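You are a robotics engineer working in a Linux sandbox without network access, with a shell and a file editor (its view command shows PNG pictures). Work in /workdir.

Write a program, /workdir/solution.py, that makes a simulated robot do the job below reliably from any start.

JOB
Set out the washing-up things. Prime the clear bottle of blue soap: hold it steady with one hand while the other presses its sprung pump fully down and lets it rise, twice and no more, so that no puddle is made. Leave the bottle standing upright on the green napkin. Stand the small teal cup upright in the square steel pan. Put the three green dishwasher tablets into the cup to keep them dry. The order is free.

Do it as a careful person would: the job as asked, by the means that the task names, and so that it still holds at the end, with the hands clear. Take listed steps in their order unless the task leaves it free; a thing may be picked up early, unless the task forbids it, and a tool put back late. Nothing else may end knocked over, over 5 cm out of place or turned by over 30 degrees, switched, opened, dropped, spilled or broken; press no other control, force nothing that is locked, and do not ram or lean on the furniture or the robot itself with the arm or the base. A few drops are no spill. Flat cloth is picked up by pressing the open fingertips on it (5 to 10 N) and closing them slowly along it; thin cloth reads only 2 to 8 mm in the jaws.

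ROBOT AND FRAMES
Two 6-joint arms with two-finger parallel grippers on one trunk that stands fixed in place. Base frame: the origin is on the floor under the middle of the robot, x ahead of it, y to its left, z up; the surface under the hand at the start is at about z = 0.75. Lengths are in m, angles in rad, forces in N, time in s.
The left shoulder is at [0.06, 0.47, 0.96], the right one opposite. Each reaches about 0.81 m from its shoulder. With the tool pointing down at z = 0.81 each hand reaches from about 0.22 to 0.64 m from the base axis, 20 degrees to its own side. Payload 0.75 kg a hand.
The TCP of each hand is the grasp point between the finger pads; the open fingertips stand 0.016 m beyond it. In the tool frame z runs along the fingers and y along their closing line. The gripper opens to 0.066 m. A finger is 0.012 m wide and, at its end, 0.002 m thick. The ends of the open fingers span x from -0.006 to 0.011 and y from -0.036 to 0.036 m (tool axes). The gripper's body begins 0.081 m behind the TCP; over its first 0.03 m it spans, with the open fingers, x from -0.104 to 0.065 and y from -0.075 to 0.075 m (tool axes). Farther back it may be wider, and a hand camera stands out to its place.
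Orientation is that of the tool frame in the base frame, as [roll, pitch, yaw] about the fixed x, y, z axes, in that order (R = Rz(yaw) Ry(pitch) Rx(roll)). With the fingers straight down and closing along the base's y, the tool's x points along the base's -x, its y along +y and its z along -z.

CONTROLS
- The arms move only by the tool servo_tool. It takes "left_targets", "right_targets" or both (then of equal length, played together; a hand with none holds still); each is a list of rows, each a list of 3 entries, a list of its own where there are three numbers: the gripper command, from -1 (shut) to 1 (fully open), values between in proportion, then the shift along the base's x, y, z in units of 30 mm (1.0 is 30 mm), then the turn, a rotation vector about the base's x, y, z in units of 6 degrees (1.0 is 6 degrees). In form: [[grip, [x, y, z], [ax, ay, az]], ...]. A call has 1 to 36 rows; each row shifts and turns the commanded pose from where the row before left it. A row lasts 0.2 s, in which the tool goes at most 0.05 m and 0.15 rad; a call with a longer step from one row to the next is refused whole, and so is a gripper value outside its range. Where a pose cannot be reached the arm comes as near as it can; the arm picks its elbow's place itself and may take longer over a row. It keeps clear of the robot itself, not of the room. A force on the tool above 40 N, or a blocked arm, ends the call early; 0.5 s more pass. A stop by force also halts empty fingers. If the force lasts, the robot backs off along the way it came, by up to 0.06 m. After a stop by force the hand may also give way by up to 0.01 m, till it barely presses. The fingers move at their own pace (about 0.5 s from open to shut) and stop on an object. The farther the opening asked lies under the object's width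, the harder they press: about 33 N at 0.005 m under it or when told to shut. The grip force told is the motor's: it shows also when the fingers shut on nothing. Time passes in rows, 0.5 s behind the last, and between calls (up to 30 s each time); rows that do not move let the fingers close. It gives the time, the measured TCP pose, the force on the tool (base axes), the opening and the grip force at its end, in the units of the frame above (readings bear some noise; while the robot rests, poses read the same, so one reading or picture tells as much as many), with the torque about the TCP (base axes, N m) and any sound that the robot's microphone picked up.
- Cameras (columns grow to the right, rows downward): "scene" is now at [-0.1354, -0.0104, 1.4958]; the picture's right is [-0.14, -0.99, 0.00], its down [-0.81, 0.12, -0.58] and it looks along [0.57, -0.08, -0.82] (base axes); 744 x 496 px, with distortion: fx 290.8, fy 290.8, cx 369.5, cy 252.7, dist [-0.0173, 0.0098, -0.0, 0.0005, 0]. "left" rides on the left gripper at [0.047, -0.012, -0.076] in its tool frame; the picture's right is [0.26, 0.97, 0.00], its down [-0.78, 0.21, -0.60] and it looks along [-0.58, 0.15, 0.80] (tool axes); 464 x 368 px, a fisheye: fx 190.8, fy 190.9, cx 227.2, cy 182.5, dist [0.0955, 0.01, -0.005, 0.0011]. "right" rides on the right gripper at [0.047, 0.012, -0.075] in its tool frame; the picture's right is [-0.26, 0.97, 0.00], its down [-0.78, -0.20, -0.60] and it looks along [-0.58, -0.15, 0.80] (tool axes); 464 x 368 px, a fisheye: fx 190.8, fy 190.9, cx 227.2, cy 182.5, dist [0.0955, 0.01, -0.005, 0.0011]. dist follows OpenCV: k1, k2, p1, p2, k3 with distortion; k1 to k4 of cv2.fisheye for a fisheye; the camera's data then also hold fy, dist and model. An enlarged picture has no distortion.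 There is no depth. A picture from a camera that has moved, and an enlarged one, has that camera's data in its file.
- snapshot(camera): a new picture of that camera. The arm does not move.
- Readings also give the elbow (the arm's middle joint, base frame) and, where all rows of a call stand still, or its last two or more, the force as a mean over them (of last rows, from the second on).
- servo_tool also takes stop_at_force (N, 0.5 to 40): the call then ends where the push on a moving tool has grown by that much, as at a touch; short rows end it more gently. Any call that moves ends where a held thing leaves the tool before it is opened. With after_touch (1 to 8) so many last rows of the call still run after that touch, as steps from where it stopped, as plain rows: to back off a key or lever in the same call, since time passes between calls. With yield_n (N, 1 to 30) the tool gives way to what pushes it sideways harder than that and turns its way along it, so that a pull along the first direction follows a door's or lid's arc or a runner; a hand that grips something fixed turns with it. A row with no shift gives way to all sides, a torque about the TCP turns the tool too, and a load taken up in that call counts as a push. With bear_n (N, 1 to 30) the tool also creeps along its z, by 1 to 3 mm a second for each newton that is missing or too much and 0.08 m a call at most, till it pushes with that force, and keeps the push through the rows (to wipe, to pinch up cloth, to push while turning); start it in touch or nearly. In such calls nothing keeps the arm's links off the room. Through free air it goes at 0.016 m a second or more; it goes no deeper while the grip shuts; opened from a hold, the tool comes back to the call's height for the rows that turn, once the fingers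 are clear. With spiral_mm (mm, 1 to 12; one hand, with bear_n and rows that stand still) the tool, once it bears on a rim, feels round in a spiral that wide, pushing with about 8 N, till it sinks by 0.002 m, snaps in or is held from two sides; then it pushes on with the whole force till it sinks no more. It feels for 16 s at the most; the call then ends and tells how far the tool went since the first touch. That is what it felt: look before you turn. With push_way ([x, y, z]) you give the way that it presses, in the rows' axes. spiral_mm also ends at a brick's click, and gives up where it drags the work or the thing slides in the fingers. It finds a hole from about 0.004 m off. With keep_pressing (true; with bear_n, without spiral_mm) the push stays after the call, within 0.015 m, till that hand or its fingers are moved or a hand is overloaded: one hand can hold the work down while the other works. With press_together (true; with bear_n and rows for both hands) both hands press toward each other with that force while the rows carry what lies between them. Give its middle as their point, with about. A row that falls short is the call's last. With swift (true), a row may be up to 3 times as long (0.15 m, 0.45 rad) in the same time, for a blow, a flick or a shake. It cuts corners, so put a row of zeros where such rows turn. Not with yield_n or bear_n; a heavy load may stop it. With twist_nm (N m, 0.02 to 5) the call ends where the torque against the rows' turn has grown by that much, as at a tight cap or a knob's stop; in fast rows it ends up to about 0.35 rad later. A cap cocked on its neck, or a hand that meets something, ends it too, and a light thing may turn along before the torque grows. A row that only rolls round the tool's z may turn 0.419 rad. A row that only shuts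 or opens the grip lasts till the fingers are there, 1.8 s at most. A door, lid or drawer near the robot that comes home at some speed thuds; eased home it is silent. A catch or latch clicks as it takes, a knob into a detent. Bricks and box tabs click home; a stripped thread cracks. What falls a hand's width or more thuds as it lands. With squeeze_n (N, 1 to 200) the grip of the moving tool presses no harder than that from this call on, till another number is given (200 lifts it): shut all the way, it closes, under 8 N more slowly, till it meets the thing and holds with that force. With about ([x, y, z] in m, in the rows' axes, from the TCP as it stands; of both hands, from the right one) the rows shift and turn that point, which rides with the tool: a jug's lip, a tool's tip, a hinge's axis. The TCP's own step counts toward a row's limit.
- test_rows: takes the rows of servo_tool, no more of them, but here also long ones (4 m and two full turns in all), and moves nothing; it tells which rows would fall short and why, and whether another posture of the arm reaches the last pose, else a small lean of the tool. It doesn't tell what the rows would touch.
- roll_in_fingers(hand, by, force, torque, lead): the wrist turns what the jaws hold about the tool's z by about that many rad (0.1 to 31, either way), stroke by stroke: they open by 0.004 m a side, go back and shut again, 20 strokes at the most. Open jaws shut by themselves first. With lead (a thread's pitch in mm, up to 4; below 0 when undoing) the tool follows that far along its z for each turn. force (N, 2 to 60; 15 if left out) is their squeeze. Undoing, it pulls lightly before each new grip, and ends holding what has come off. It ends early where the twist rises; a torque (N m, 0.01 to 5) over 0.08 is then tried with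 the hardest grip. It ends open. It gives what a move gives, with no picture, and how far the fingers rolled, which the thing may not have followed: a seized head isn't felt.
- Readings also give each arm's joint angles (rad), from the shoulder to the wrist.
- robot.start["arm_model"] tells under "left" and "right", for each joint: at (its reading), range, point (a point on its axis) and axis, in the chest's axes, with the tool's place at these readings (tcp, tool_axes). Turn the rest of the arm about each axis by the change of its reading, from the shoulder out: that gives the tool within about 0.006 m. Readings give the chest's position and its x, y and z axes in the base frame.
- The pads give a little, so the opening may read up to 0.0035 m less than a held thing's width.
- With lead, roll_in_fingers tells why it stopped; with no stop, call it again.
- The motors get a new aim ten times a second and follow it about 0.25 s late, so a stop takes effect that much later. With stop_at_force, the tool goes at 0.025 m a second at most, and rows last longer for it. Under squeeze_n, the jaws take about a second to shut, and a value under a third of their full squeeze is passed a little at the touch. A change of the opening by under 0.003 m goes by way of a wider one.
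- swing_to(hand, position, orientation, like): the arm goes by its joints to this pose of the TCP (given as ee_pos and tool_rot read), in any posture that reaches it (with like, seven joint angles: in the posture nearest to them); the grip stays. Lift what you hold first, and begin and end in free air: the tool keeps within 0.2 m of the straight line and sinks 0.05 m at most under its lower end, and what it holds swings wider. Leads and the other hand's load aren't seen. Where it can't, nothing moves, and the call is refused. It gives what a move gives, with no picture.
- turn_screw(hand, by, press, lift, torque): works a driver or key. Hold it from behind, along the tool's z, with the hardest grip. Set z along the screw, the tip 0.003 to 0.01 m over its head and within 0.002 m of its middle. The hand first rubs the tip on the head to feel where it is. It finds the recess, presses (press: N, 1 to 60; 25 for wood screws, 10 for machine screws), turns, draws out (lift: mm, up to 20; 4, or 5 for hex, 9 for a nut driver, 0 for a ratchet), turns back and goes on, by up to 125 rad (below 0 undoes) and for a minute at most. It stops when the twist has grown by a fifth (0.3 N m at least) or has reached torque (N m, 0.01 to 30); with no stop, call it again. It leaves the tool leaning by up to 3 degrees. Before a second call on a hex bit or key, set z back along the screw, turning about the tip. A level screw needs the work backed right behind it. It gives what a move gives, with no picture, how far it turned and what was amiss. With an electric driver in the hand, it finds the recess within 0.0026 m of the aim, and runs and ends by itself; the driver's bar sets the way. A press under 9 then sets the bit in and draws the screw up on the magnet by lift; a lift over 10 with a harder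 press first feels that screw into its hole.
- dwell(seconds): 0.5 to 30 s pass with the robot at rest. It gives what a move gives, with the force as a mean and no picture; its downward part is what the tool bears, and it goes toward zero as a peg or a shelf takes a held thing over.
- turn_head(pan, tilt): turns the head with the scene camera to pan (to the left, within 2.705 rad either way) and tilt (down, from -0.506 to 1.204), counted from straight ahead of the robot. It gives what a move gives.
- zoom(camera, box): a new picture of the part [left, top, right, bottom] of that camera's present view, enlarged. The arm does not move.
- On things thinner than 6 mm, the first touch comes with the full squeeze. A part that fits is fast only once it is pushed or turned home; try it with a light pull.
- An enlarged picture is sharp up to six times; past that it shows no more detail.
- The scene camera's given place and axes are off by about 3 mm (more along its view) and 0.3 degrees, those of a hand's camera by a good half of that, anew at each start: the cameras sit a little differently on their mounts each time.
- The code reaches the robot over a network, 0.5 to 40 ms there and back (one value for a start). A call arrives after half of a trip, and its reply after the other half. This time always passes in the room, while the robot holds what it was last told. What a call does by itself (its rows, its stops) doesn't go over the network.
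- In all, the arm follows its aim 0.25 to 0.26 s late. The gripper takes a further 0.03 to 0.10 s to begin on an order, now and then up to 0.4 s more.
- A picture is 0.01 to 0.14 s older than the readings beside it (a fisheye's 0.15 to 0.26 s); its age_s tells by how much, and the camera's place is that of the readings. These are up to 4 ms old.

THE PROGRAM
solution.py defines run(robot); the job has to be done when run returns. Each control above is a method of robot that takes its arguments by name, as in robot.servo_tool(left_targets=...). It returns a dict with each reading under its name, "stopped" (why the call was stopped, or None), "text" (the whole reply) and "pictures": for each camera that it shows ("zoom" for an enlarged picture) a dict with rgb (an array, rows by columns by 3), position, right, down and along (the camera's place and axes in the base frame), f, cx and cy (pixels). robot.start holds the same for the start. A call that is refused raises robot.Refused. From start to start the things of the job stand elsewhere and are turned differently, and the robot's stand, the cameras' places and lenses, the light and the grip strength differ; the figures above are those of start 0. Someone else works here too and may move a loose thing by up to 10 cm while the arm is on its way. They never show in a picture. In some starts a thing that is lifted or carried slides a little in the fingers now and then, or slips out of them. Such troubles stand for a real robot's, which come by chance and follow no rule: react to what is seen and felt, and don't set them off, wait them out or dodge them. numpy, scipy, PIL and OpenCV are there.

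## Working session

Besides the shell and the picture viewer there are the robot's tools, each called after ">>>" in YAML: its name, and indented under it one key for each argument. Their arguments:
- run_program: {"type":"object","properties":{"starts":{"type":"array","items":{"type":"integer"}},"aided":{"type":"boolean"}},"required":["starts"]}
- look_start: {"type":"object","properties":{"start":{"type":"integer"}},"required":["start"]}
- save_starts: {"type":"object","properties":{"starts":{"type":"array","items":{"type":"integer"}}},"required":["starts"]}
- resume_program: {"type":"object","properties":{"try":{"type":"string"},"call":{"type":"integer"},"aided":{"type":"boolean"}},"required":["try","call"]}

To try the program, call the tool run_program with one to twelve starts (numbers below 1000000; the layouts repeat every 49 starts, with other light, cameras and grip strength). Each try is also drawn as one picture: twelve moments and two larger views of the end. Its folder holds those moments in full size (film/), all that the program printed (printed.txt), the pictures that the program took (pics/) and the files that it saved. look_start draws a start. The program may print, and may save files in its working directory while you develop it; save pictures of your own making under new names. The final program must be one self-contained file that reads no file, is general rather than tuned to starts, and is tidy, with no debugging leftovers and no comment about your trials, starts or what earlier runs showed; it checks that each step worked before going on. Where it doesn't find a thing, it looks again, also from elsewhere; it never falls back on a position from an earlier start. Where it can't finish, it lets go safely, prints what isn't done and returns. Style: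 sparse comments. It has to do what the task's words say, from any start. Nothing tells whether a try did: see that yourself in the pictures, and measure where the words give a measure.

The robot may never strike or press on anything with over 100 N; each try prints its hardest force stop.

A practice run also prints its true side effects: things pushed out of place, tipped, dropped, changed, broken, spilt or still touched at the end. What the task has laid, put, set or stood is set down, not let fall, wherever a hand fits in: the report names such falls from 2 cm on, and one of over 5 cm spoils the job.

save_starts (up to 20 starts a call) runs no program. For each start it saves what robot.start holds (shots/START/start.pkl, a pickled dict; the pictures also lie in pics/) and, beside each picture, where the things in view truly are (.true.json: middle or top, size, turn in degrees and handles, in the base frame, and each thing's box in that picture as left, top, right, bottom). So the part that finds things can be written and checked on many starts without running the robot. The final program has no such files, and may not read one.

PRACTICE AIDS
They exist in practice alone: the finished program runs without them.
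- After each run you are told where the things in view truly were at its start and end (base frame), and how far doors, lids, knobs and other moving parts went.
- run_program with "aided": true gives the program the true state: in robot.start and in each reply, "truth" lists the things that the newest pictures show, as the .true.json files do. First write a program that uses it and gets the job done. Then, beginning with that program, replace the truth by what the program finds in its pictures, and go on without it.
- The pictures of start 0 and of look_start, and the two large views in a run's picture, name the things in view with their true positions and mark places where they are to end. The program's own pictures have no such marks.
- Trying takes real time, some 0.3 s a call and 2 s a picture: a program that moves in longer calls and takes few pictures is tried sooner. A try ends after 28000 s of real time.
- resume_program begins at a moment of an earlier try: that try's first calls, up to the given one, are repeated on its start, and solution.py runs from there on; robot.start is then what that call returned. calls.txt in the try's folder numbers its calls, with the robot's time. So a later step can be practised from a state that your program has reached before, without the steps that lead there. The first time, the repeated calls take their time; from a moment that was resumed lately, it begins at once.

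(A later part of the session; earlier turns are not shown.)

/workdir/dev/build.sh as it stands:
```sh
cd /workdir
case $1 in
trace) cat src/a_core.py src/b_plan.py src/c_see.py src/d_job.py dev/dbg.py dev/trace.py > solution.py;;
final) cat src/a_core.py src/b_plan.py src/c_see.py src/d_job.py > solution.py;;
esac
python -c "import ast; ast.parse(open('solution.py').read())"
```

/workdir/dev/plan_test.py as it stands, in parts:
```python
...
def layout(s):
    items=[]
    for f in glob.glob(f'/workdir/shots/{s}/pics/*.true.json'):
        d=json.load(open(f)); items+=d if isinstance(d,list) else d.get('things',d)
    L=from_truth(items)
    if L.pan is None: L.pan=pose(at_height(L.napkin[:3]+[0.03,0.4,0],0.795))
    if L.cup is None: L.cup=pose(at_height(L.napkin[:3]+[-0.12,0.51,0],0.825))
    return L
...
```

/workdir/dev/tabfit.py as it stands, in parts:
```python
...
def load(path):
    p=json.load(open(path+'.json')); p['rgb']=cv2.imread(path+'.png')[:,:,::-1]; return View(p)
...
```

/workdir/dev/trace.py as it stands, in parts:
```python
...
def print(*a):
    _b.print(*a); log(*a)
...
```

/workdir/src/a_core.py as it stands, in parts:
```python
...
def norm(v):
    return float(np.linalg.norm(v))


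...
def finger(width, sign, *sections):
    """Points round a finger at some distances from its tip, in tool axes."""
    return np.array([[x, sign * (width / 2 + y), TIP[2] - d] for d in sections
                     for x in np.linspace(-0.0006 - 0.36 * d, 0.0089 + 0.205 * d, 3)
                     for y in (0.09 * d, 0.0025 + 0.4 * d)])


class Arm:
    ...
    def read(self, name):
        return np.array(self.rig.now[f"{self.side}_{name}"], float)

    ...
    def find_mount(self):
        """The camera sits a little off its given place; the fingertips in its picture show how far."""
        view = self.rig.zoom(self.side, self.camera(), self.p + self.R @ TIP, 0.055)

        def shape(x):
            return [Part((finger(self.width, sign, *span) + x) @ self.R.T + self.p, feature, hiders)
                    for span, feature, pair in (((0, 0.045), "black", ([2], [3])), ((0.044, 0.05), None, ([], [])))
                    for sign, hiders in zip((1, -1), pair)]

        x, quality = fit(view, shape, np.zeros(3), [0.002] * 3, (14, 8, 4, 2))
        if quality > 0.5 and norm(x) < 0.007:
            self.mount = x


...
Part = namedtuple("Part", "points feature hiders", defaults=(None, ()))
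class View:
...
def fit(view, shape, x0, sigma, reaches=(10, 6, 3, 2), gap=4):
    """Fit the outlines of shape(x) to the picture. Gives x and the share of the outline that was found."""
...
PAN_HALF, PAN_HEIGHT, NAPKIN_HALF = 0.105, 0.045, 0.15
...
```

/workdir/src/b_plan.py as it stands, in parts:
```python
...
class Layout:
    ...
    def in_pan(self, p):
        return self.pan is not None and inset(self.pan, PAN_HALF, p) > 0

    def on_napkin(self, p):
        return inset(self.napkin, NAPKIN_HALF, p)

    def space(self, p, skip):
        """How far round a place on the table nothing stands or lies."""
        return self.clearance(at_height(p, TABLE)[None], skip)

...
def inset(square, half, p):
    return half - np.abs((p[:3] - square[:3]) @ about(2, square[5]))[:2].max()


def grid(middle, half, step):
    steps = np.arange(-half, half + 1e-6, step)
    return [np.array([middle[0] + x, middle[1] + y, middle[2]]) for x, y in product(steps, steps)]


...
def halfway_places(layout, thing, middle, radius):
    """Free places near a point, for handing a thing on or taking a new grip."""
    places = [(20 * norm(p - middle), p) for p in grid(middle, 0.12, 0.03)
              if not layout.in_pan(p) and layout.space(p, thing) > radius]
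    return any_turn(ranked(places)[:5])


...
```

```bash
cd /workdir; cat src/d_job.py
```

```text
# ---------------------------------------------------------------- the job

Kind = namedtuple("Kind", "name shapes radius sigma widths")
BOTTLE = Kind("the bottle", [bottle_shape], 0.07, [0.01, 0.01, 0.01, 0.07, 0.07, 1e-4], (0.033, 0.046))
CUP = Kind("the cup", [cup_shape], 0.055, [0.01, 0.01, 0.01, 0.02, 0.02, 1e-4], (0.001, 0.008))
TAB = Kind("the tablet", [tablet_shape], 0.028, [0.01, 0.01, 0.01, 0.005, 0.005, 0.2], (0.012, 0.042))

REST = {side: inverse(side, np.array([0.28, -0.4 * s, 1.1]), tool(0.3 * s, np.pi / 2), 1) for side, s in MIRROR.items()}
LOOKOUT = {side: inverse(side, np.array([0.4, -0.15 * s, 1.1]), tool(0.5 * s, 1.1), 1) for side, s in MIRROR.items()}
SHOULDER_JOINT = np.eye(6)[1]
DROP_DEPTHS = (0.017, 0.014, 0.008)
TABLET_RELAY = np.array([0.3, 0.06, TABLE + TABLET[2]])
BOTTLE_RELAY = np.array([0.36, -0.05, TABLE + COLLAR_Z])


def tablet_kind(tablet):
    size = tablet_size(tablet)
    boxes = [partial(box_shape, size, feature) for feature in ("green or white", "white")]
    return TAB._replace(shapes=TAB.shapes + boxes if size is TABLET else boxes)


class Job:
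    def __init__(self, robot):
        self.rig = Rig(robot)
        self.arms = {"left": self.rig.left, "right": self.rig.right}
        self.layout = Layout()
        self.presses = self.stowed = 0
        self.engaged = {}
        self.tablet_grip = None
        self.tries_left = {self.bottle_step: 10, self.tablet_step: 14, self.bottle_relay: 6, self.cup_step: 5}

    # Moving and looking

    def travel(self, arm, goal):
        """Swing to these joint angles, with the arm raised on the way if it would pass close to something."""
        def room(*stops):
            poses = [forward(arm.side, q) for a, b in zip(stops, stops[1:]) for q in np.linspace(a, b, 16)]
            return min(min(self.layout.room(arm.side, p, R, OPEN), p[2] - TABLE - 0.02) for p, R in poses)

        start = arm.q
        need = min(0.06, room(start, start), room(goal, goal)) - 0.006
        ways = [(start, start - first * SHOULDER_JOINT, goal - last * SHOULDER_JOINT, goal)
                for first, last in ((0, 0), (0, 0.25), (0.25, 0), (0.25, 0.25), (0, 0.5), (0.5, 0), (0.5, 0.5))]
        way = next((way for way in ways if room(*way) > need), ways[-1])
        for before, q in zip(way, way[1:]):
            if norm(q - before) > 0.1:
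                arm.swing(q)

    def clear_hands(self):
        """Let go of whatever a step has left half done, all but a tablet in the air, and park the arms."""
        if self.tablet_grip and not self.holds(self.rig.left, TAB):
            self.tablet_grip = self.rig.left.load = None
        while self.engaged:
            side, (grip, thing) = self.engaged.popitem()
            arm = self.arms[side]
            self.layout.failures.append((side, arm.R))
            if arm.load is None:
                arm.jaws(grip.width)
            arm.rise(0.01)
            arm.go(*within_reach(side, arm.p + frame(thing) @ grip.way[0], arm.R))
        for side, arm in self.arms.items():
            self.travel(arm, REST[side])

    def scene(self):
        return self.rig.enlarge("scene", self.rig.scene, WORK_AREA)

    def loose_tablets(self):
        return 3 - self.stowed - bool(self.tablet_grip)

    def missing(self):
        names = [f"the {name}" for name in THINGS if getattr(self.layout, name) is None]
        return names + ["a tablet"] * (len(self.layout.tablets) < self.loose_tablets())

    def survey(self):
        """Find the things with the scene camera, and what that misses with the hands' cameras."""
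        before, view = self.layout, self.scene()
        self.layout = layout = read_layout(view, self.loose_tablets())
        layout.failures = before.failures
        layout.clutter += [(middle, radius) for middle, radius in before.clutter
                           if not view.shows(view.project(middle + ring(radius / 2, 0))).all()]
        self.stowed = min(self.stowed, 3 - len(layout.tablets))
        for side in ("right", "left"):
            if self.missing():
                arm = self.arms[side]
                self.travel(arm, LOOKOUT[side])
                view = arm.look(np.array([0.45, arm.p[1] / 3, TABLE]), 0.33)
                complete(layout, read_layout(view, self.loose_tablets()))
                self.travel(arm, REST[side])

    def spot(self, arm, thing, kind, reach):
        view = arm.look(thing[:3], kind.radius + reach)
        for shape in kind.shapes:
            seen, quality = locate(view, shape, thing[:6], kind.sigma, reach)
            if quality > 0.5:
                return seen
        raise Trouble(f"{kind.name} is not where it was")

    def check_place(self, thing, kind, tolerance):
        """A hand's camera cannot tell a small shift of the thing from the arm's own error; the scene camera can."""
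        now = settle(self.scene(), kind.shapes[0], thing, 0.05)
        if now is not None and norm(now[:2] - thing[:2]) > tolerance:
            raise Trouble(f"{kind.name} has been moved")

    def approach(self, grip, thing):
        bend = np.sign(posture(grip.side, *grip.pose(thing))[1][4])
        self.travel(self.arms[grip.side], inverse(grip.side, *grip.stage(thing, grip.way[0] + 0.012 * UP), bend))
        self.engaged[grip.side] = (grip, thing)

    def home_in(self, grip, thing, kind):
        """Come down to a grip in stages, each corrected by the hand's camera. Gives the thing as the arm reads it."""
        arm = self.arms[grip.side]
        self.approach(grip, thing)
        for i, shift in enumerate(grip.way):
            for _ in range(3):
                arm.go(*grip.stage(thing, shift), step=0.012)
                thing = self.spot(arm, thing, kind, 0.012 if i else 0.04)
                if norm((grip.stage(thing, shift)[0] - arm.p)[:2]) < 0.003 + 0.12 * norm(shift):
                    break
        arm.go(*grip.pose(thing), step=0.008)
        return thing

    def withdraw(self, grip, thing):
        for shift in grip.way[1::-1]:
            self.arms[grip.side].go(*grip.stage(thing, shift), step=0.015)
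        del self.engaged[grip.side]

    # Carrying

    def holds(self, arm, kind):
        return kind.widths[0] < arm.width < kind.widths[1]

    def check_hold(self, arm, kind):
        if not self.holds(arm, kind):
            raise Trouble(f"{kind.name} is not in the fingers")

    def take(self, grip, thing, kind):
        arm = self.arms[grip.side]
        arm.jaws(grip.width)
        seen = self.home_in(grip, thing, kind)
        arm.jaws(0.0)
        self.check_hold(arm, kind)
        return seen

    def hover(self, grip, place, lift, kind):
        arm = self.arms[grip.side]
        arm.go(*grip.stage(place, lift * UP), step=0.015, within=0.005)
        self.check_hold(arm, kind)

    def set_down(self, grip, place):
        arm = self.arms[grip.side]
        arm.move(*grip.pose(place, 0.008 * UP), step=0.01)
        arm.press(2, 2.6)
        arm.jaws(grip.width)
        arm.rise(0.008)
        self.withdraw(grip, place)

    def carry(self, plan, kind, review=None):
        """Take a thing along its places; review may choose another goal from above the planned one."""
        grip, (start, _, goal) = plan.grip, plan.places
        error = self.take(grip, start, kind) - start
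        if kind in (BOTTLE, CUP) and norm(error[:2]) > 0.015:
            self.check_place(start, kind, 0.015)
        try:
            for place in plan.places:
                self.hover(grip, place + error, plan.lift, kind)
            if review and (other := review(grip, goal)) is not None:
                goal = other
                self.hover(grip, goal + error, plan.lift, kind)
        except Trouble:
            if self.holds(self.arms[grip.side], kind):
                self.hover(grip, start + error, plan.lift, kind)
                self.set_down(grip, start + error)
            raise
        self.set_down(grip, goal + error)

    def follow_pan(self, grip, goal):
        layout, pan = self.layout, find_pan(self.scene())
        if pan is None or norm(pan[:2] - layout.pan[:2]) < 0.01:
            return None
        layout.pan = pan
        options = ranked((cost + grip.cost(layout, place, 0.01, layout.cup), place)
                         for cost, place in pan_places(layout) if abs(wrap(place[5] - goal[5])) < 0.8)
        if not options:
            raise Trouble("the pan has been moved")
        return options[0][1]

    # Priming

    def pump(self, holder, bottle):
        """The bottle's pose as the holding hand sees it, with the depth of the pump as a seventh number."""
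        view = holder.look(bottle[:3], 0.08)
        sigma = [0.005, 0.005, 0.005, 0.03, 0.03, 1e-4, 0.01]
        fits = [fit(view, bottle_shape, [*bottle[:6], down], sigma, (14, 8, 4, 2)) for down in (0, STROKE / 2, STROKE)]
        seen, quality = max(fits, key=lambda result: result[1])
        if quality < 0.5:
            raise Trouble("the pump is not in sight")
        return seen

    def steady(self, hold):
        """Bear on the bottle; see that both fingertips are on its shoulder and that it has kept its place."""
        holder = self.arms[hold.side]
        holder.jaws(hold.width)
        bottle = self.home_in(hold, self.layout.bottle, BOTTLE)
        holder.press(10, keep_pressing=True)
        bottle = self.pump(holder, bottle)
        for side in (-0.5, 0.5):
            x, y, z = (holder.p + holder.R @ (TIP + [0, side * holder.width, 0]) - bottle[:3]) @ frame(bottle)
            if np.hypot(x, y) > BOTTLE_RADIUS or abs(z - hold.offset[2]) > 0.003:
                raise Trouble("the bottle is not held")
        self.check_place(self.layout.bottle, BOTTLE, 0.007)
        return bottle

    def prime(self, hold, push):
        holder, presser = self.arms[hold.side], self.arms[push.side]
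        presser.jaws(0.0)
        held = self.steady(hold)
        top = held[6]
        bottle = self.home_in(push, self.layout.bottle, BOTTLE)
        while True:
            self.presses += 1
            for force in (12, 18, 24):
                presser.press(force, keep_pressing=True)
                held = self.pump(holder, held)
                if held[6] - top > STROKE - 0.001:
                    break
            if held[6] - top < 0.7 * STROKE:
                self.presses -= 1
                raise Trouble("the pump did not go down")
            presser.rise(STROKE + 0.015)
            held = self.pump(holder, held)
            if held[6] - top > 0.003:
                raise Trouble("the pump did not rise")
            if self.presses == 2:
                break
            bottle = self.spot(presser, bottle, BOTTLE, 0.012)
            presser.go(*push.pose(bottle), step=0.008)
        self.withdraw(push, bottle)
        self.travel(presser, REST[push.side])
        holder.rise(0.01)
        self.withdraw(hold, held)

    # Tablets

    def fetch(self, grip, tablet, drop):
        seen = self.take(grip, tablet, tablet_kind(tablet))
        self.layout.tablets = [other for other in self.layout.tablets if other is not tablet]
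        p, R = grip.pose(tablet)
        self.tablet_grip, self.rig.left.load = grip, (box_shape(tablet_size(tablet), None, tablet)[0].points - p) @ R
        self.hover(grip, seen, 0.06, TAB)
        self.deliver(drop)

    def deliver(self, drop):
        """Release the tablet inside the cup; the jaws open only a little, as wider ones would wedge there."""
        arm = self.rig.left
        cup = self.home_in(drop, self.layout.cup, CUP)
        self.check_hold(arm, TAB)
        for _ in range(3):
            arm.jaws(arm.width + 0.0055)
            arm.jaws(0.006)
            if not self.holds(arm, TAB):
                break
            arm.rise(0.006)
        else:
            raise Trouble("the tablet stays in the fingers")
        self.tablet_grip = arm.load = None
        self.stowed += 1
        self.withdraw(drop, cup)

    def lay_down(self):
        grip, layout = self.tablet_grip, self.layout
        options = ranked((cost + grip.cost(layout, place, 0.01), place)
                         for cost, place in halfway_places(layout, None, TABLET_RELAY, 0.05))
        if not options:
            raise Trouble("there is no room for the tablet")
        place = options[0][1]
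        self.approach(grip, place)
        self.set_down(grip, place + pose(0.012 * UP))
        self.tablet_grip = self.rig.left.load = None

    # Choosing the next step

    def bottle_to_do(self):
        layout = self.layout
        if layout.bottle is None or layout.napkin is None:
            return False
        return self.presses < 2 or layout.on_napkin(layout.bottle) < 0.075

    def bottle_step(self):
        layout = self.layout
        if not self.bottle_to_do():
            return None
        if self.presses < 2 and layout.ready_to_prime():
            _, hold, push = plan_priming(layout)
            if hold:
                return partial(self.prime, hold, push)
        plan = plan_bottle(layout, priming_places(layout) if self.presses < 2 else napkin_places(layout))
        return plan and partial(self.carry, plan, BOTTLE)

    def bottle_relay(self):
        """Where one grip cannot bring the bottle to its place, it first goes where it is easier to take."""
        layout = self.layout
        if not self.bottle_to_do() or not self.tries_left[self.bottle_step]:
            return None
        places = [(cost, place) for cost, place in halfway_places(layout, layout.bottle, BOTTLE_RELAY, 0.06)
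                  if norm(place[:2] - layout.bottle[:2]) > 0.025]
        plan = plan_bottle(layout, places) or plan_bottle(layout, places, LOADED_REACH)
        return plan and partial(self.carry, plan, BOTTLE)

    def tablet_step(self):
        layout, drop = self.layout, None
        if layout.cup is not None:
            _, drop = next(dropping_grips(layout, DROP_DEPTHS[min(self.stowed, 2)]), (None, None))
        if not drop:
            return None
        if self.tablet_grip:
            return partial(self.deliver, drop)
        options = ranked((cost, grip, tablet) for tablet in layout.tablets
                         for cost, grip in islice(tablet_grips(layout, tablet, ["left"], (0, 2)), 1))
        if options:
            return partial(self.fetch, *options[0][1:], drop)
        for tablet in layout.tablets:
            places = halfway_places(layout, tablet, at_height(TABLET_RELAY, tablet[2]), 0.05)
            grips = tablet_grips(layout, tablet, self.arms, range(4))
            plan = plan_carry(layout, tablet, grips, places, partial(over_the_pan, tablet))
            if plan:
                return partial(self.carry, plan, tablet_kind(tablet))
        return None

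    def cup_step(self):
        layout = self.layout
        if layout.cup is None or layout.pan is None or layout.in_pan(layout.cup):
            return None
        plan = plan_carry(layout, layout.cup, cup_grips(layout), pan_places(layout), partial(over_the_pan, layout.cup))
        return plan and partial(self.carry, plan, CUP, self.follow_pan)

    def next_step(self):
        for choose in [self.tablet_step] if self.tablet_grip else self.tries_left:
            step = self.tries_left[choose] and choose()
            if step:
                self.tries_left[choose] -= 1
                return step
        return self.tablet_grip and self.lay_down

    def undone(self):
        layout = self.layout
        stands = layout.bottle is not None and layout.napkin is not None and layout.on_napkin(layout.bottle) > 0.05
        checks = {f"the pump was pressed {self.presses} of 2 times": self.presses == 2,
                  "the bottle does not stand on the napkin": stands,
                  f"{self.stowed} of 3 tablets are in the cup": self.stowed == 3,
                  "the cup does not stand in the pan": layout.cup is not None and layout.in_pan(layout.cup)}
        lost = [f"{name} was not found" for name in self.missing()]
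        return [text for text, done in checks.items() if not done] + lost

    def run(self):
        for attempt in range(40):
            try:
                self.clear_hands()
                if attempt == 0:
                    for arm in self.arms.values():
                        arm.find_mount()
                self.survey()
                step = self.next_step()
                if not step:
                    break
                step()
            except Trouble as trouble:
                print(f"Looking again: {trouble}.")
        undone = self.undone()
        print("Not done: " + "; ".join(undone) + "." if undone else "Done.")


def run(robot):
    Job(robot).run()
```

```bash
cd /workdir; cat solution.py | tail -30; ls runs | tail -12; cat > dev/mount_test.py <<'EOF'
import pickle, glob, time, numpy as np
src = open('/workdir/src/a_core.py').read()
exec(src)
def shape_for(p, R, width):
    def shape(x):
        return [Part((finger(width, sign, *span) + x) @ R.T + p, feature, hiders)
                for span, feature, pair in (((0, 0.045), "black", ([2], [3])), ((0.044, 0.05), None, ([], [])))
                for sign, hiders in zip((1, -1), pair)]
    return shape
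for f in sorted(glob.glob('/workdir/runs/046_*/mount.pkl')):
    for side, pic, p, R, width in pickle.load(open(f, 'rb')):
        view = View(pic); shape = shape_for(p, R, width)
        x, q = fit(view, shape, np.zeros(3), [0.002] * 3, (14, 8, 4, 2))
        t = time.process_time()
        starts = [np.zeros(3), *(0.003 * np.eye(3)), *(-0.003 * np.eye(3))]
        res = [fit(view, shape, s, [0.003] * 3, (14, 8, 4, 2)) for s in starts]
        xb, qb = max(res, key=lambda r: r[1])
        print(f.split('/')[-2], side, round(width, 3), np.round(x * 1000, 1), round(q, 2), '|', np.round(xb * 1000, 1), round(qb, 2),
              '|', [round(r[1], 2) for r in res], round(time.process_time() - t, 2))
EOF
python dev/mount_test.py
```

```text
                print(f"Looking again: {trouble}.")
        undone = self.undone()
        print("Not done: " + "; ".join(undone) + "." if undone else "Done.")


def run(robot):
    Job(robot).run()


# ---- dev only
import pickle as _pk
np.set_printoptions(precision=1, suppress=True, linewidth=200)
_N = [0]
def shot(view, parts, name):
    im = np.ascontiguousarray(view.rgb[:, :, ::-1]).astype(np.uint8)
    for part in parts:
        hull = cv2.convexHull(view.project(part.points).astype(np.float32))[:, 0]
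        cv2.polylines(im, [np.round(hull * 16).astype(np.int32)], True, (0, 0, 255) if part.feature else (0, 255, 255), 1, cv2.LINE_AA, 4)
    _N[0] += 1
    cv2.imwrite(f'd{_N[0]:03d}_{name}.jpg', im)
def truth(rig, name):
    return [t for t in rig.now.get('truth', []) if t['name'] == name]
def mm(v): return np.round(np.asarray(v) * 1000, 1)
def run(robot):
    j=Job(robot); j.clear_hands(); D=[]
    for arm in j.arms.values():
        for w in (0.066,0.044):
            arm.jaws(w); view = arm.rig.zoom(arm.side, arm.camera(), arm.p + arm.R @ TIP, 0.055)
            D.append((arm.side,arm.rig.now['pictures']['zoom'],arm.p,arm.R,arm.width))
    _pk.dump(D,open('mount.pkl','wb'))
042_start1007
043_start1045
044_start1045
045_start1017
046_start1010
046_start1013
046_start1017
046_start1045
046_start272
046_start282
046_start327
046_start380
046_start1010 left 0.066 [-2.5 -2.7  3.1] 0.9 | [-2.6 -2.7  3.4] 0.91 | [0.89, 0.34, 0.21, 0.91, 0.9, 0.88, 0.49] 0.12
046_start1010 left 0.044 [-2.3 -2.9  2.3] 0.79 | [-2.4 -2.8  2.7] 0.83 | [0.81, 0.28, 0.23, 0.83, 0.82, 0.81, 0.78] 0.11
046_start1010 right 0.066 [-0.6 -2.2  2.5] 0.94 | [-0.6 -2.2  2.7] 0.95 | [0.94, 0.69, 0.7, 0.95, 0.94, 0.94, 0.94] 0.11
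046_start1010 right 0.044 [-0.4 -2.1  2.1] 0.88 | [-0.4 -2.1  2.4] 0.89 | [0.88, 0.88, 0.46, 0.89, 0.34, 0.89, 0.88] 0.11
046_start1013 left 0.066 [-0.8 -0.6 -0.8] 0.91 | [-0.8 -0.6 -0.8] 0.91 | [0.9, 0.91, 0.57, 0.91, 0.91, 0.9, 0.91] 0.11
046_start1013 left 0.044 [-0.6 -0.5 -1. ] 0.93 | [-0.7 -0.5 -0.8] 0.93 | [0.93, 0.4, 0.93, 0.93, 0.93, 0.93, 0.91] 0.11
046_start1013 right 0.066 [-1.  -0.3  2.1] 0.91 | [-1.  -0.4  2.2] 0.91 | [0.91, 0.91, 0.68, 0.91, 0.91, 0.91, 0.91] 0.11
046_start1013 right 0.044 [-0.9 -0.2  1.7] 0.94 | [-0.9 -0.2  1.9] 0.95 | [0.95, 0.94, 0.68, 0.94, 0.94, 0.95, 0.93] 0.11
046_start1017 left 0.066 [ 1.  -0.1 -3.6] 0.73 | [-1.5  2.6  2.4] 0.97 | [0.68, 0.68, 0.97, 0.97, 0.97, 0.43, 0.68] 0.11
046_start1017 left 0.044 [-1.3  2.5  2.1] 0.95 | [-1.3  2.5  2.1] 0.95 | [0.94, 0.63, 0.94, 0.94, 0.94, 0.37, 0.95] 0.11
046_start1017 right 0.066 [-0.2  0.9 -0.4] 0.91 | [-0.2  0.9 -0.3] 0.92 | [0.91, 0.91, 0.91, 0.92, 0.91, 0.91, 0.91] 0.12
046_start1017 right 0.044 [ 0.2  0.8 -0.5] 0.96 | [ 0.2  0.8 -0.6] 0.96 | [0.96, 0.96, 0.96, 0.96, 0.96, 0.96, 0.96] 0.12
046_start1045 left 0.066 [ 0.4 -1.7  2.6] 0.87 | [ 0.4 -1.7  2.6] 0.87 | [0.86, 0.86, 0.09, 0.85, 0.48, 0.86, 0.87] 0.12
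046_start1045 left 0.044 [ 0.8 -1.6  1.9] 0.82 | [ 0.6 -1.6  2.6] 0.86 | [0.82, 0.83, 0.23, 0.86, 0.46, 0.83, 0.81] 0.14
046_start1045 right 0.066 [-1.7  0.9 -0.2] 0.94 | [-1.7  0.9 -0.2] 0.94 | [0.94, 0.94, 0.94, 0.94, 0.94, 0.62, 0.94] 0.11
046_start1045 right 0.044 [-1.7  1.  -0. ] 0.9 | [-1.8  1.   0.1] 0.91 | [0.9, 0.31, 0.9, 0.91, 0.91, 0.44, 0.9] 0.12
046_start272 left 0.066 [-1.3  1.5 -0.1] 0.93 | [-1.3  1.5 -0.2] 0.93 | [0.92, 0.46, 0.92, 0.9, 0.9, 0.47, 0.93] 0.11
046_start272 left 0.044 [-1.2  1.4  0. ] 0.93 | [-1.3  1.5  0.4] 0.93 | [0.92, 0.41, 0.92, 0.93, 0.92, 0.44, 0.92] 0.14
046_start272 right 0.066 [ 0.2 -1.8  0. ] 0.98 | [ 0.2 -1.8  0.1] 0.98 | [0.98, 0.98, 0.47, 0.98, 0.98, 0.98, 0.98] 0.11
046_start272 right 0.044 [ 0.1 -1.8  0.5] 0.86 | [ 0.1 -1.8  0.4] 0.87 | [0.85, 0.87, 0.47, 0.85, 0.85, 0.85, 0.87] 0.12
046_start282 left 0.066 [-0.3 -1.1  1. ] 0.95 | [-0.3 -1.1  1. ] 0.95 | [0.95, 0.95, 0.95, 0.94, 0.95, 0.95, 0.95] 0.12
046_start282 left 0.044 [-0.3 -1.1  1. ] 0.92 | [-0.3 -1.1  1.2] 0.93 | [0.93, 0.92, 0.93, 0.93, 0.92, 0.93, 0.93] 0.12
046_start282 right 0.066 [-2.5  1.5  2.3] 0.94 | [-2.5  1.5  2.3] 0.94 | [0.93, 0.41, 0.93, 0.94, 0.93, 0.55, 0.94] 0.12
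046_start282 right 0.044 [-2.4  1.6  1.9] 0.94 | [-2.4  1.6  2.1] 0.94 | [0.94, 0.32, 0.94, 0.94, 0.94, 0.24, 0.94] 0.11
046_start327 left 0.066 [-0.7 -0.5  2.2] 0.92 | [-0.8 -0.5  2.3] 0.93 | [0.93, 0.93, 0.93, 0.92, 0.92, 0.93, 0.92] 0.11
046_start327 left 0.044 [-0.4 -0.5  1.6] 0.94 | [-0.6 -0.5  2.2] 0.94 | [0.94, 0.94, 0.94, 0.94, 0.94, 0.94, 0.94] 0.12
046_start327 right 0.066 [-0.2  2.7  0.3] 0.93 | [-0.2  2.7  0.3] 0.93 | [0.93, 0.66, 0.93, 0.93, 0.93, 0.35, 0.93] 0.12
046_start327 right 0.044 [-0.   2.8 -0.1] 0.93 | [ 0.   2.8 -0.3] 0.94 | [0.93, 0.46, 0.93, 0.93, 0.93, 0.31, 0.94] 0.11
046_start380 left 0.066 [-0.1  2.2  0.9] 0.97 | [-0.1  2.2  0.9] 0.97 | [0.96, 0.69, 0.96, 0.96, 0.57, 0.48, 0.97] 0.11
046_start380 left 0.044 [-0.1  2.2  0.8] 0.94 | [-0.1  2.2  0.7] 0.96 | [0.94, 0.94, 0.94, 0.95, 0.7, 0.46, 0.96] 0.12
046_start380 right 0.066 [ 0.8 -1.8 -0.6] 0.92 | [ 0.8 -1.8 -0.6] 0.92 | [0.92, 0.92, 0.46, 0.92, 0.5, 0.92, 0.92] 0.12
046_start380 right 0.044 [ 0.9 -1.9 -0.8] 0.99 | [ 1.  -1.8 -0.8] 0.99 | [0.99, 0.99, 0.41, 0.99, 0.31, 0.99, 0.99] 0.11
```

```bash
cd /workdir; python - <<'EOF'
import re
p='src/a_core.py'; s=open(p).read()
old='''        x, quality = fit(view, shape, np.zeros(3), [0.002] * 3, (14, 8, 4, 2))
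        if quality > 0.5 and norm(x) < 0.007:
            self.mount = x
'''
new='''        guesses = 0.003 * np.vstack([np.zeros(3), np.eye(3), -np.eye(3)])
        fits = [fit(view, shape, guess, [0.003] * 3, (14, 8, 4, 2)) for guess in guesses]
        x, quality = max(fits, key=lambda result: result[1])
        if quality > 0.7 and norm(x) < 0.008:
            self.mount = x
'''
assert old in s; open(p,'w').write(s.replace(old,new))
p='src/b_plan.py'; s=open(p).read()
old='''        return inset(self.napkin, NAPKIN_HALF, p)
'''
new='''        return -np.inf if self.napkin is None else inset(self.napkin, NAPKIN_HALF, p)
'''
assert old in s; s=s.replace(old,new)
old='''    places = [(20 * norm(p - middle), p) for p in grid(middle, 0.12, 0.03)
              if not layout.in_pan(p) and layout.space(p, thing) > radius]
'''
new='''    places = [(20 * norm(p - middle) + 3 * (layout.on_napkin(p) > 0.015 - radius), p) for p in grid(middle, 0.12, 0.03)
              if not layout.in_pan(p) and layout.space(p, thing) > radius]
'''
assert old in s; s=s.replace(old,new)
s=s.replace('"""Free places near a point, for handing a thing on or taking a new grip."""','"""Free places near a point, off the napkin if possible, for handing a thing on or taking a new grip."""')
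open(p,'w').write(s)
p='src/d_job.py'; s=open(p).read()
old='''        stands = layout.bottle is not None and layout.napkin is not None and layout.on_napkin(layout.bottle) > 0.05
'''
new='''        stands = layout.bottle is not None and layout.on_napkin(layout.bottle) > 0.05
'''
assert old in s; open(p,'w').write(s.replace(old,new))
EOF
sh dev/build.sh final; awk 'length>120' solution.py | wc -l; cat dev/plan5.py; cp dev/p0.txt dev/p0_old.txt; cp dev/p1.txt dev/p1_old.txt; (python dev/plan5.py 0 > dev/p0.txt 2>&1 & python dev/plan5.py 1 > dev/p1.txt 2>&1; wait); cat dev/p0.txt dev/p1.txt | cut -c1-200
```

```text
0
exec(open('/workdir/dev/plan_test.py').read().split("if __name__")[0])
exec(open('/workdir/src/c_see.py').read()+open('/workdir/src/d_job.py').read())
class Rig:
    def __init__(s,r): s.left=s.right=None
def simulate(L):
    j=Job(None); j.layout=L; out=[]
    if not L.clutter: L.clutter=[(at_height(L.napkin[:3]+[-0.12,-0.029,0],TABLE),0.041)]
    for k in range(25):
        st=j.next_step()
        if not st: break
        n=st.func.__name__; a=st.args
        if n=='carry':
            c,kind=a[:2]; g=c.places[2]
            tag=kind.name[4:7]
            if kind is BOTTLE:
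                d=(g[:3]-L.napkin[:3])@about(2,wrap(L.napkin[5],np.pi/2))
                tag+='(%.0f,%.0f)'%(d[0]*100,d[1]*100)
            out.append(tag+' '+desc(c.grip,c.places[0]).replace(' ','')+' t%.0f l%.0f s%.0f/%.0f'%(wrap(g[5]-c.places[0][5])/DEG,c.lift*1e3,*(1e3*stretch(c.grip.side,*c.grip.pose(x)) for x in c.places[::2])))
            if kind is BOTTLE: L.bottle=g
            elif kind is CUP: L.cup=g
            else: L.tablets=[g if t is c.places[0] else t for t in L.tablets]
        elif n=='prime': j.presses=2; out.append('PRIME '+desc(a[0],L.bottle).replace(' ','')+'/'+desc(a[1],L.bottle).replace(' ',''))
        elif n=='fetch': j.stowed+=1; L.tablets=[t for t in L.tablets if t is not a[1]]; out.append('T')
    return out,j.undone()
if __name__=='__main__':
  for s in range(int(sys.argv[1]),49,2):
    t0=time.time(); out,u=simulate(layout(s)); print(s,*out,u or '','%.0fs'%(time.time()-t0),sep='|',flush=True)
0|bot(-19,10) rd-53p70 t-80 l25 s524/369|PRIME ld17p27/rd37p45|bot(0,0) rd-38p80 t-8 l25 s392/504|T|T|T|cup ld-67p90 t0 l63 s385/525||9s
2|bot(-19,10) rd-44p70 t-58 l25 s521/363|PRIME ld17p27/rd37p45|bot(0,0) rd-38p80 t-8 l25 s392/504|T|T|tab ld136p80 t2 l63 s487/462|T|cup ld-67p90 t0 l63 s385/525||10s
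4|bot(-10,19) rd123p60 t59 l40 s528/462|PRIME ld42p27/rd112p55|bot(0,0) rd121p80 t2 l25 s514/521|T|T|tab ld134p80 t-2 l63 s470/462|T|cup ld-67p90 t0 l63 s385/525||9s
6|bot(-19,10) rd-66p50 t-81 l25 s546/402|PRIME ld22p27/rd37p45|bot(0,0) rd-37p70 t12 l25 s427/531|T|T|tab rd154p45 t-23 l63 s579/491|T|cup ld-96p90 t0 l63 s401/538||8s
8|bot(-7,19) ld60p50 t-28 l25 s547/552|PRIME ld47p27/rd112p55|bot(0,0) rd123p80 t2 l25 s533/521|T|T|T|cup ld-67p90 t0 l63 s385/525||8s
10|bot(-10,19) rd128p50 t-11 l25 s521/451|PRIME ld57p27/rd112p55|bot(0,0) rd129p70 t-18 l25 s494/522|T|T|T|cup ld-65p70 t40 l63 s422/536||5s
12|bot(-19,12) rd-54p50 t-82 l25 s527/380|PRIME ld17p27/rd37p45|bot(0,0) rd-35p70 t-8 l25 s407/513|T|T|T|cup ld-71p70 t40 l63 s402/524||7s
14|bot(-10,19) rd124p50 t1 l25 s523/477|PRIME ld47p27/rd112p55|bot(0,0) rd125p70 t-38 l25 s523/519|T|T|T|cup ld-71p70 t40 l63 s402/524||6s
16|T|T|T|bot(-20,14) ld-132p30 t-28 l25 s558/472|bot(-19,10) rd-50p80 t-52 l25 s483/467|PRIME rd-33p27/ld-38p45|bot(0,0) rd-46p70 t-8 l25 s440/520|cup ld-61p90 t0 l63 s344/524||31s
18|bot(-10,19) ld39p30 t-15 l25 s527/521|PRIME ld42p27/rd112p55|bot(0,0) rd121p80 t2 l25 s514/521|T|T|T|cup ld-67p90 t0 l63 s385/525||9s
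20|bot(-5,19) ld37p40 t-82 l25 s493/531|PRIME ld42p27/rd97p55|bot(0,0) rd121p60 t2 l25 s533/509|T|T|T|cup ld87p90 t0 l63 s357/524||8s
22|bot(-8,19) rd125p30 t13 l25 s544/448|PRIME rd122p27/ld82p55|bot(0,0) rd119p60 t2 l25 s514/509|T|T|T|cup ld87p90 t0 l63 s357/524||12s
24|bot(-10,19) ld46p40 t-79 l25 s517/519|PRIME ld42p27/rd112p55|bot(0,0) rd121p60 t-18 l25 s530/526|T|T|T|cup ld-96p90 t0 l63 s401/538||8s
26|bot(-13,19) ld66p40 t-52 l25 s471/530|PRIME ld47p27/rd112p55|bot(0,0) rd123p70 t-38 l25 s503/519|T|T|tab rd125p45 t27 l63 s572/489|T|cup ld-71p70 t40 l63 s402/524||7s
28|bot(-19,10) rd-59p50 t-67 l25 s542/402|PRIME ld22p27/rd37p45|bot(0,0) rd-37p70 t12 l25 s427/531|T|T|T|cup ld-96p90 t0 l63 s401/538||7s
30|T|T|T|bot(-22,19) ld-138p40 t10 l25 s545/492|bot(-10,19) rd113p60 t118 l25 s524/530|PRIME ld42p27/rd112p55|bot(0,0) rd121p60 t-18 l25 s530/526|cup ld-96p90 t0 l63 s401/538||22s
32|T|T|T|bot(-13,21) rd135p30 t-5 l25 s543/421|bot(-10,19) rd124p70 t78 l25 s515/530|PRIME rd132p27/ld67p55|bot(0,0) rd118p70 t2 l25 s522/524|cup ld87p90 t0 l63 s357/524||30s
34|bot(-19,12) rd-49p40 t6 l25 s518/341|PRIME ld17p27/rd37p45|bot(0,0) rd-35p70 t-8 l25 s407/513|T|T|T|cup ld-71p70 t40 l63 s402/524||8s
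36|bot(-19,10) rd-68p50 t-94 l25 s516/382|PRIME ld27p27/rd37p45|bot(0,0) rd-42p80 t-8 l25 s428/526|T|T|tab ld129p80 t1 l63 s427/450|T|cup ld87p90 t0 l63 s357/524||11s
38|bot(-10,19) ld32p30 t-27 l25 s519/521|PRIME ld42p27/rd112p55|bot(0,0) rd121p60 t-18 l25 s529/526|T|T|T|cup ld-96p90 t0 l63 s401/538||6s
40|bot(-19,12) rd-48p60 t-19 l25 s518/387|PRIME ld17p27/rd37p45|bot(0,0) rd-35p70 t-8 l25 s407/513|T|T|T|cup ld-71p70 t40 l63 s402/524||8s
42|bot(-10,19) rd138p50 t108 l25 s551/515|PRIME ld47p27/rd112p55|bot(0,0) rd125p70 t-38 l25 s523/519|T|T|T|cup ld-71p70 t40 l63 s402/524||7s
44|bot(-19,12) rd-62p40 t-83 l25 s550/385|PRIME ld17p27/rd37p45|bot(0,0) rd-35p70 t-8 l25 s407/513|T|T|T|cup ld-71p70 t40 l63 s402/524||5s
46|bot(-19,12) rd114p80 t115 l25 s520/483|PRIME ld17p27/rd37p45|bot(0,0) rd-35p70 t-8 l25 s407/513|T|T|T|cup ld-71p70 t40 l63 s402/524||6s
48|bot(-5,19) ld64p40 t17 l25 s535/526|PRIME ld47p27/rd97p55|bot(0,0) rd124p50 t-18 l25 s548/503|T|T|T|cup ld-96p90 t0 l63 s401/538||5s
1|bot(-19,10) rd-74p50 t-100 l25 s547/379|PRIME ld17p27/rd37p45|bot(0,0) rd-38p80 t-8 l25 s392/504|T|T|T|cup ld-67p90 t0 l63 s385/525||9s
3|bot(-19,10) rd-45p70 t-70 l25 s524/363|PRIME ld17p27/rd37p45|bot(0,0) rd-38p80 t-8 l25 s392/504|T|T|tab rd135p60 t-22 l63 s521/515|T|cup ld-67p90 t0 l63 s385/525||8s
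5|bot(-10,19) rd135p50 t104 l25 s536/504|PRIME rd132p27/ld67p55|bot(0,0) rd118p70 t2 l25 s522/524|T|T|T|cup ld87p90 t0 l63 s357/524||9s
7|bot(-8,19) rd127p60 t12 l25 s518/452|PRIME ld57p27/rd112p55|bot(0,0) rd127p80 t2 l25 s499/505|T|T|tab ld-39p70 t4 l63 s532/456|T|cup ld-42p80 t0 l63 s389/529||8s
9|bot(-10,19) rd143p60 t92 l25 s528/527|PRIME ld47p27/rd112p55|bot(0,0) rd125p70 t-38 l25 s523/519|T|T|T|cup ld-71p70 t40 l63 s402/524||6s
11|bot(-7,19) ld20p40 t-76 l25 s554/537|PRIME rd122p27/ld82p55|bot(0,0) rd119p60 t2 l25 s514/509|T|T|T|cup ld87p90 t0 l63 s357/524||8s
13|bot(-19,10) rd-67p50 t-82 l25 s545/421|PRIME ld22p27/rd37p45|bot(0,0) rd-37p70 t12 l25 s427/531|T|T|T|cup ld-96p90 t0 l63 s401/538||8s
15|T|T|T|bot(-13,23) rd-71p30 t17 l25 s533/399|bot(-19,10) rd-64p80 t-112 l25 s526/398|PRIME ld17p27/rd37p45|bot(0,0) rd-38p80 t-8 l25 s392/504|cup ld-67p90 t0 l63 s385/525||28s
17|bot(-10,19) rd144p50 t102 l25 s526/515|PRIME ld47p27/rd112p55|bot(0,0) rd125p70 t-38 l25 s523/519|T|T|T|cup ld-71p70 t40 l63 s402/524||6s
19|bot(-10,19) ld42p40 t-75 l25 s527/538|PRIME ld42p27/rd112p55|bot(0,0) rd121p80 t2 l25 s514/521|T|T|T|cup ld-67p90 t0 l63 s385/525||9s
21|bot(-10,19) rd144p50 t97 l25 s523/474|PRIME ld42p27/rd112p55|bot(0,0) rd121p80 t2 l25 s514/521|T|T|T|cup ld-67p90 t0 l63 s385/525||9s
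23|bot(-19,10) rd-43p70 t5 l25 s524/363|PRIME ld17p27/rd37p45|bot(0,0) rd-38p80 t-8 l25 s392/504|T|T|T|cup ld-67p90 t0 l63 s385/525||11s
25|bot(-10,19) rd146p50 t100 l25 s542/524|PRIME rd132p27/ld67p55|bot(0,0) rd118p70 t2 l25 s522/524|T|T|T|cup ld87p90 t0 l63 s357/524||10s
27|T|T|T|bot(-20,14) ld-129p50 t-23 l25 s553/507|bot(-19,10) rd-50p80 t-52 l25 s483/467|PRIME rd-33p27/ld-38p45|bot(0,0) rd-46p70 t-8 l25 s440/520|cup ld-61p90 t0 l63 s344/524||31s
29|bot(-10,19) rd130p70 t56 l25 s529/495|PRIME ld42p27/rd112p55|bot(0,0) rd121p80 t2 l25 s514/521|T|T|T|cup ld-67p90 t0 l63 s385/525||9s
31|bot(-10,19) rd144p50 t106 l25 s522/515|PRIME ld47p27/rd112p55|bot(0,0) rd125p70 t-38 l25 s523/519|T|T|T|cup ld-71p70 t40 l63 s402/524||6s
33|bot(-10,19) rd118p40 t-4 l25 s551/479|PRIME ld57p27/rd112p55|bot(0,0) rd128p50 t-38 l25 s517/508|T|T|T|cup ld-53p70 t20 l63 s427/552||4s
35|bot(-19,12) rd-46p70 t-65 l25 s519/407|PRIME ld17p27/rd37p45|bot(0,0) rd-35p70 t-8 l25 s407/513|T|T|T|cup ld-71p70 t40 l63 s402/524||7s
37|T|T|T|bot(-23,24) rd151p30 t-5 l25 s573/473|bot(-13,19) rd126p60 t118 l25 s519/530|PRIME ld52p27/rd112p55|bot(0,0) rd127p60 t-58 l25 s516/523|cup ld-53p70 t20 l63 s427/552||14s
39|bot(-10,19) rd133p50 t20 l40 s518/455|PRIME ld42p27/rd112p55|bot(0,0) rd121p80 t2 l25 s514/521|T|T|T|cup ld-67p90 t0 l63 s385/525||9s
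41|bot(-0,19) rd114p40 t-22 l25 s546/485|PRIME ld52p27/rd112p55|bot(0,0) rd127p50 t2 l25 s523/484|T|T|T|cup ld-67p90 t0 l63 s385/525||6s
43|bot(-19,12) rd-61p50 t-82 l25 s553/423|PRIME ld12p27/rd37p45|bot(0,0) rd-41p60 t-8 l25 s416/528|T|T|T|cup ld-53p70 t20 l63 s427/552||5s
45|bot(-19,10) rd-57p60 t-82 l25 s515/357|PRIME ld17p27/rd37p45|bot(0,0) rd-38p80 t-8 l25 s392/504|T|T|T|cup ld-67p90 t0 l63 s385/525||9s
47|bot(-13,19) rd149p40 t107 l25 s550/533|PRIME rd122p27/ld82p55|bot(0,0) rd120p60 t-18 l25 s509/526|T|T|T|cup ld-96p90 t0 l63 s401/538||8s
```

```bash
cd /workdir; sh dev/build.sh trace
```

```text
(no output)
```

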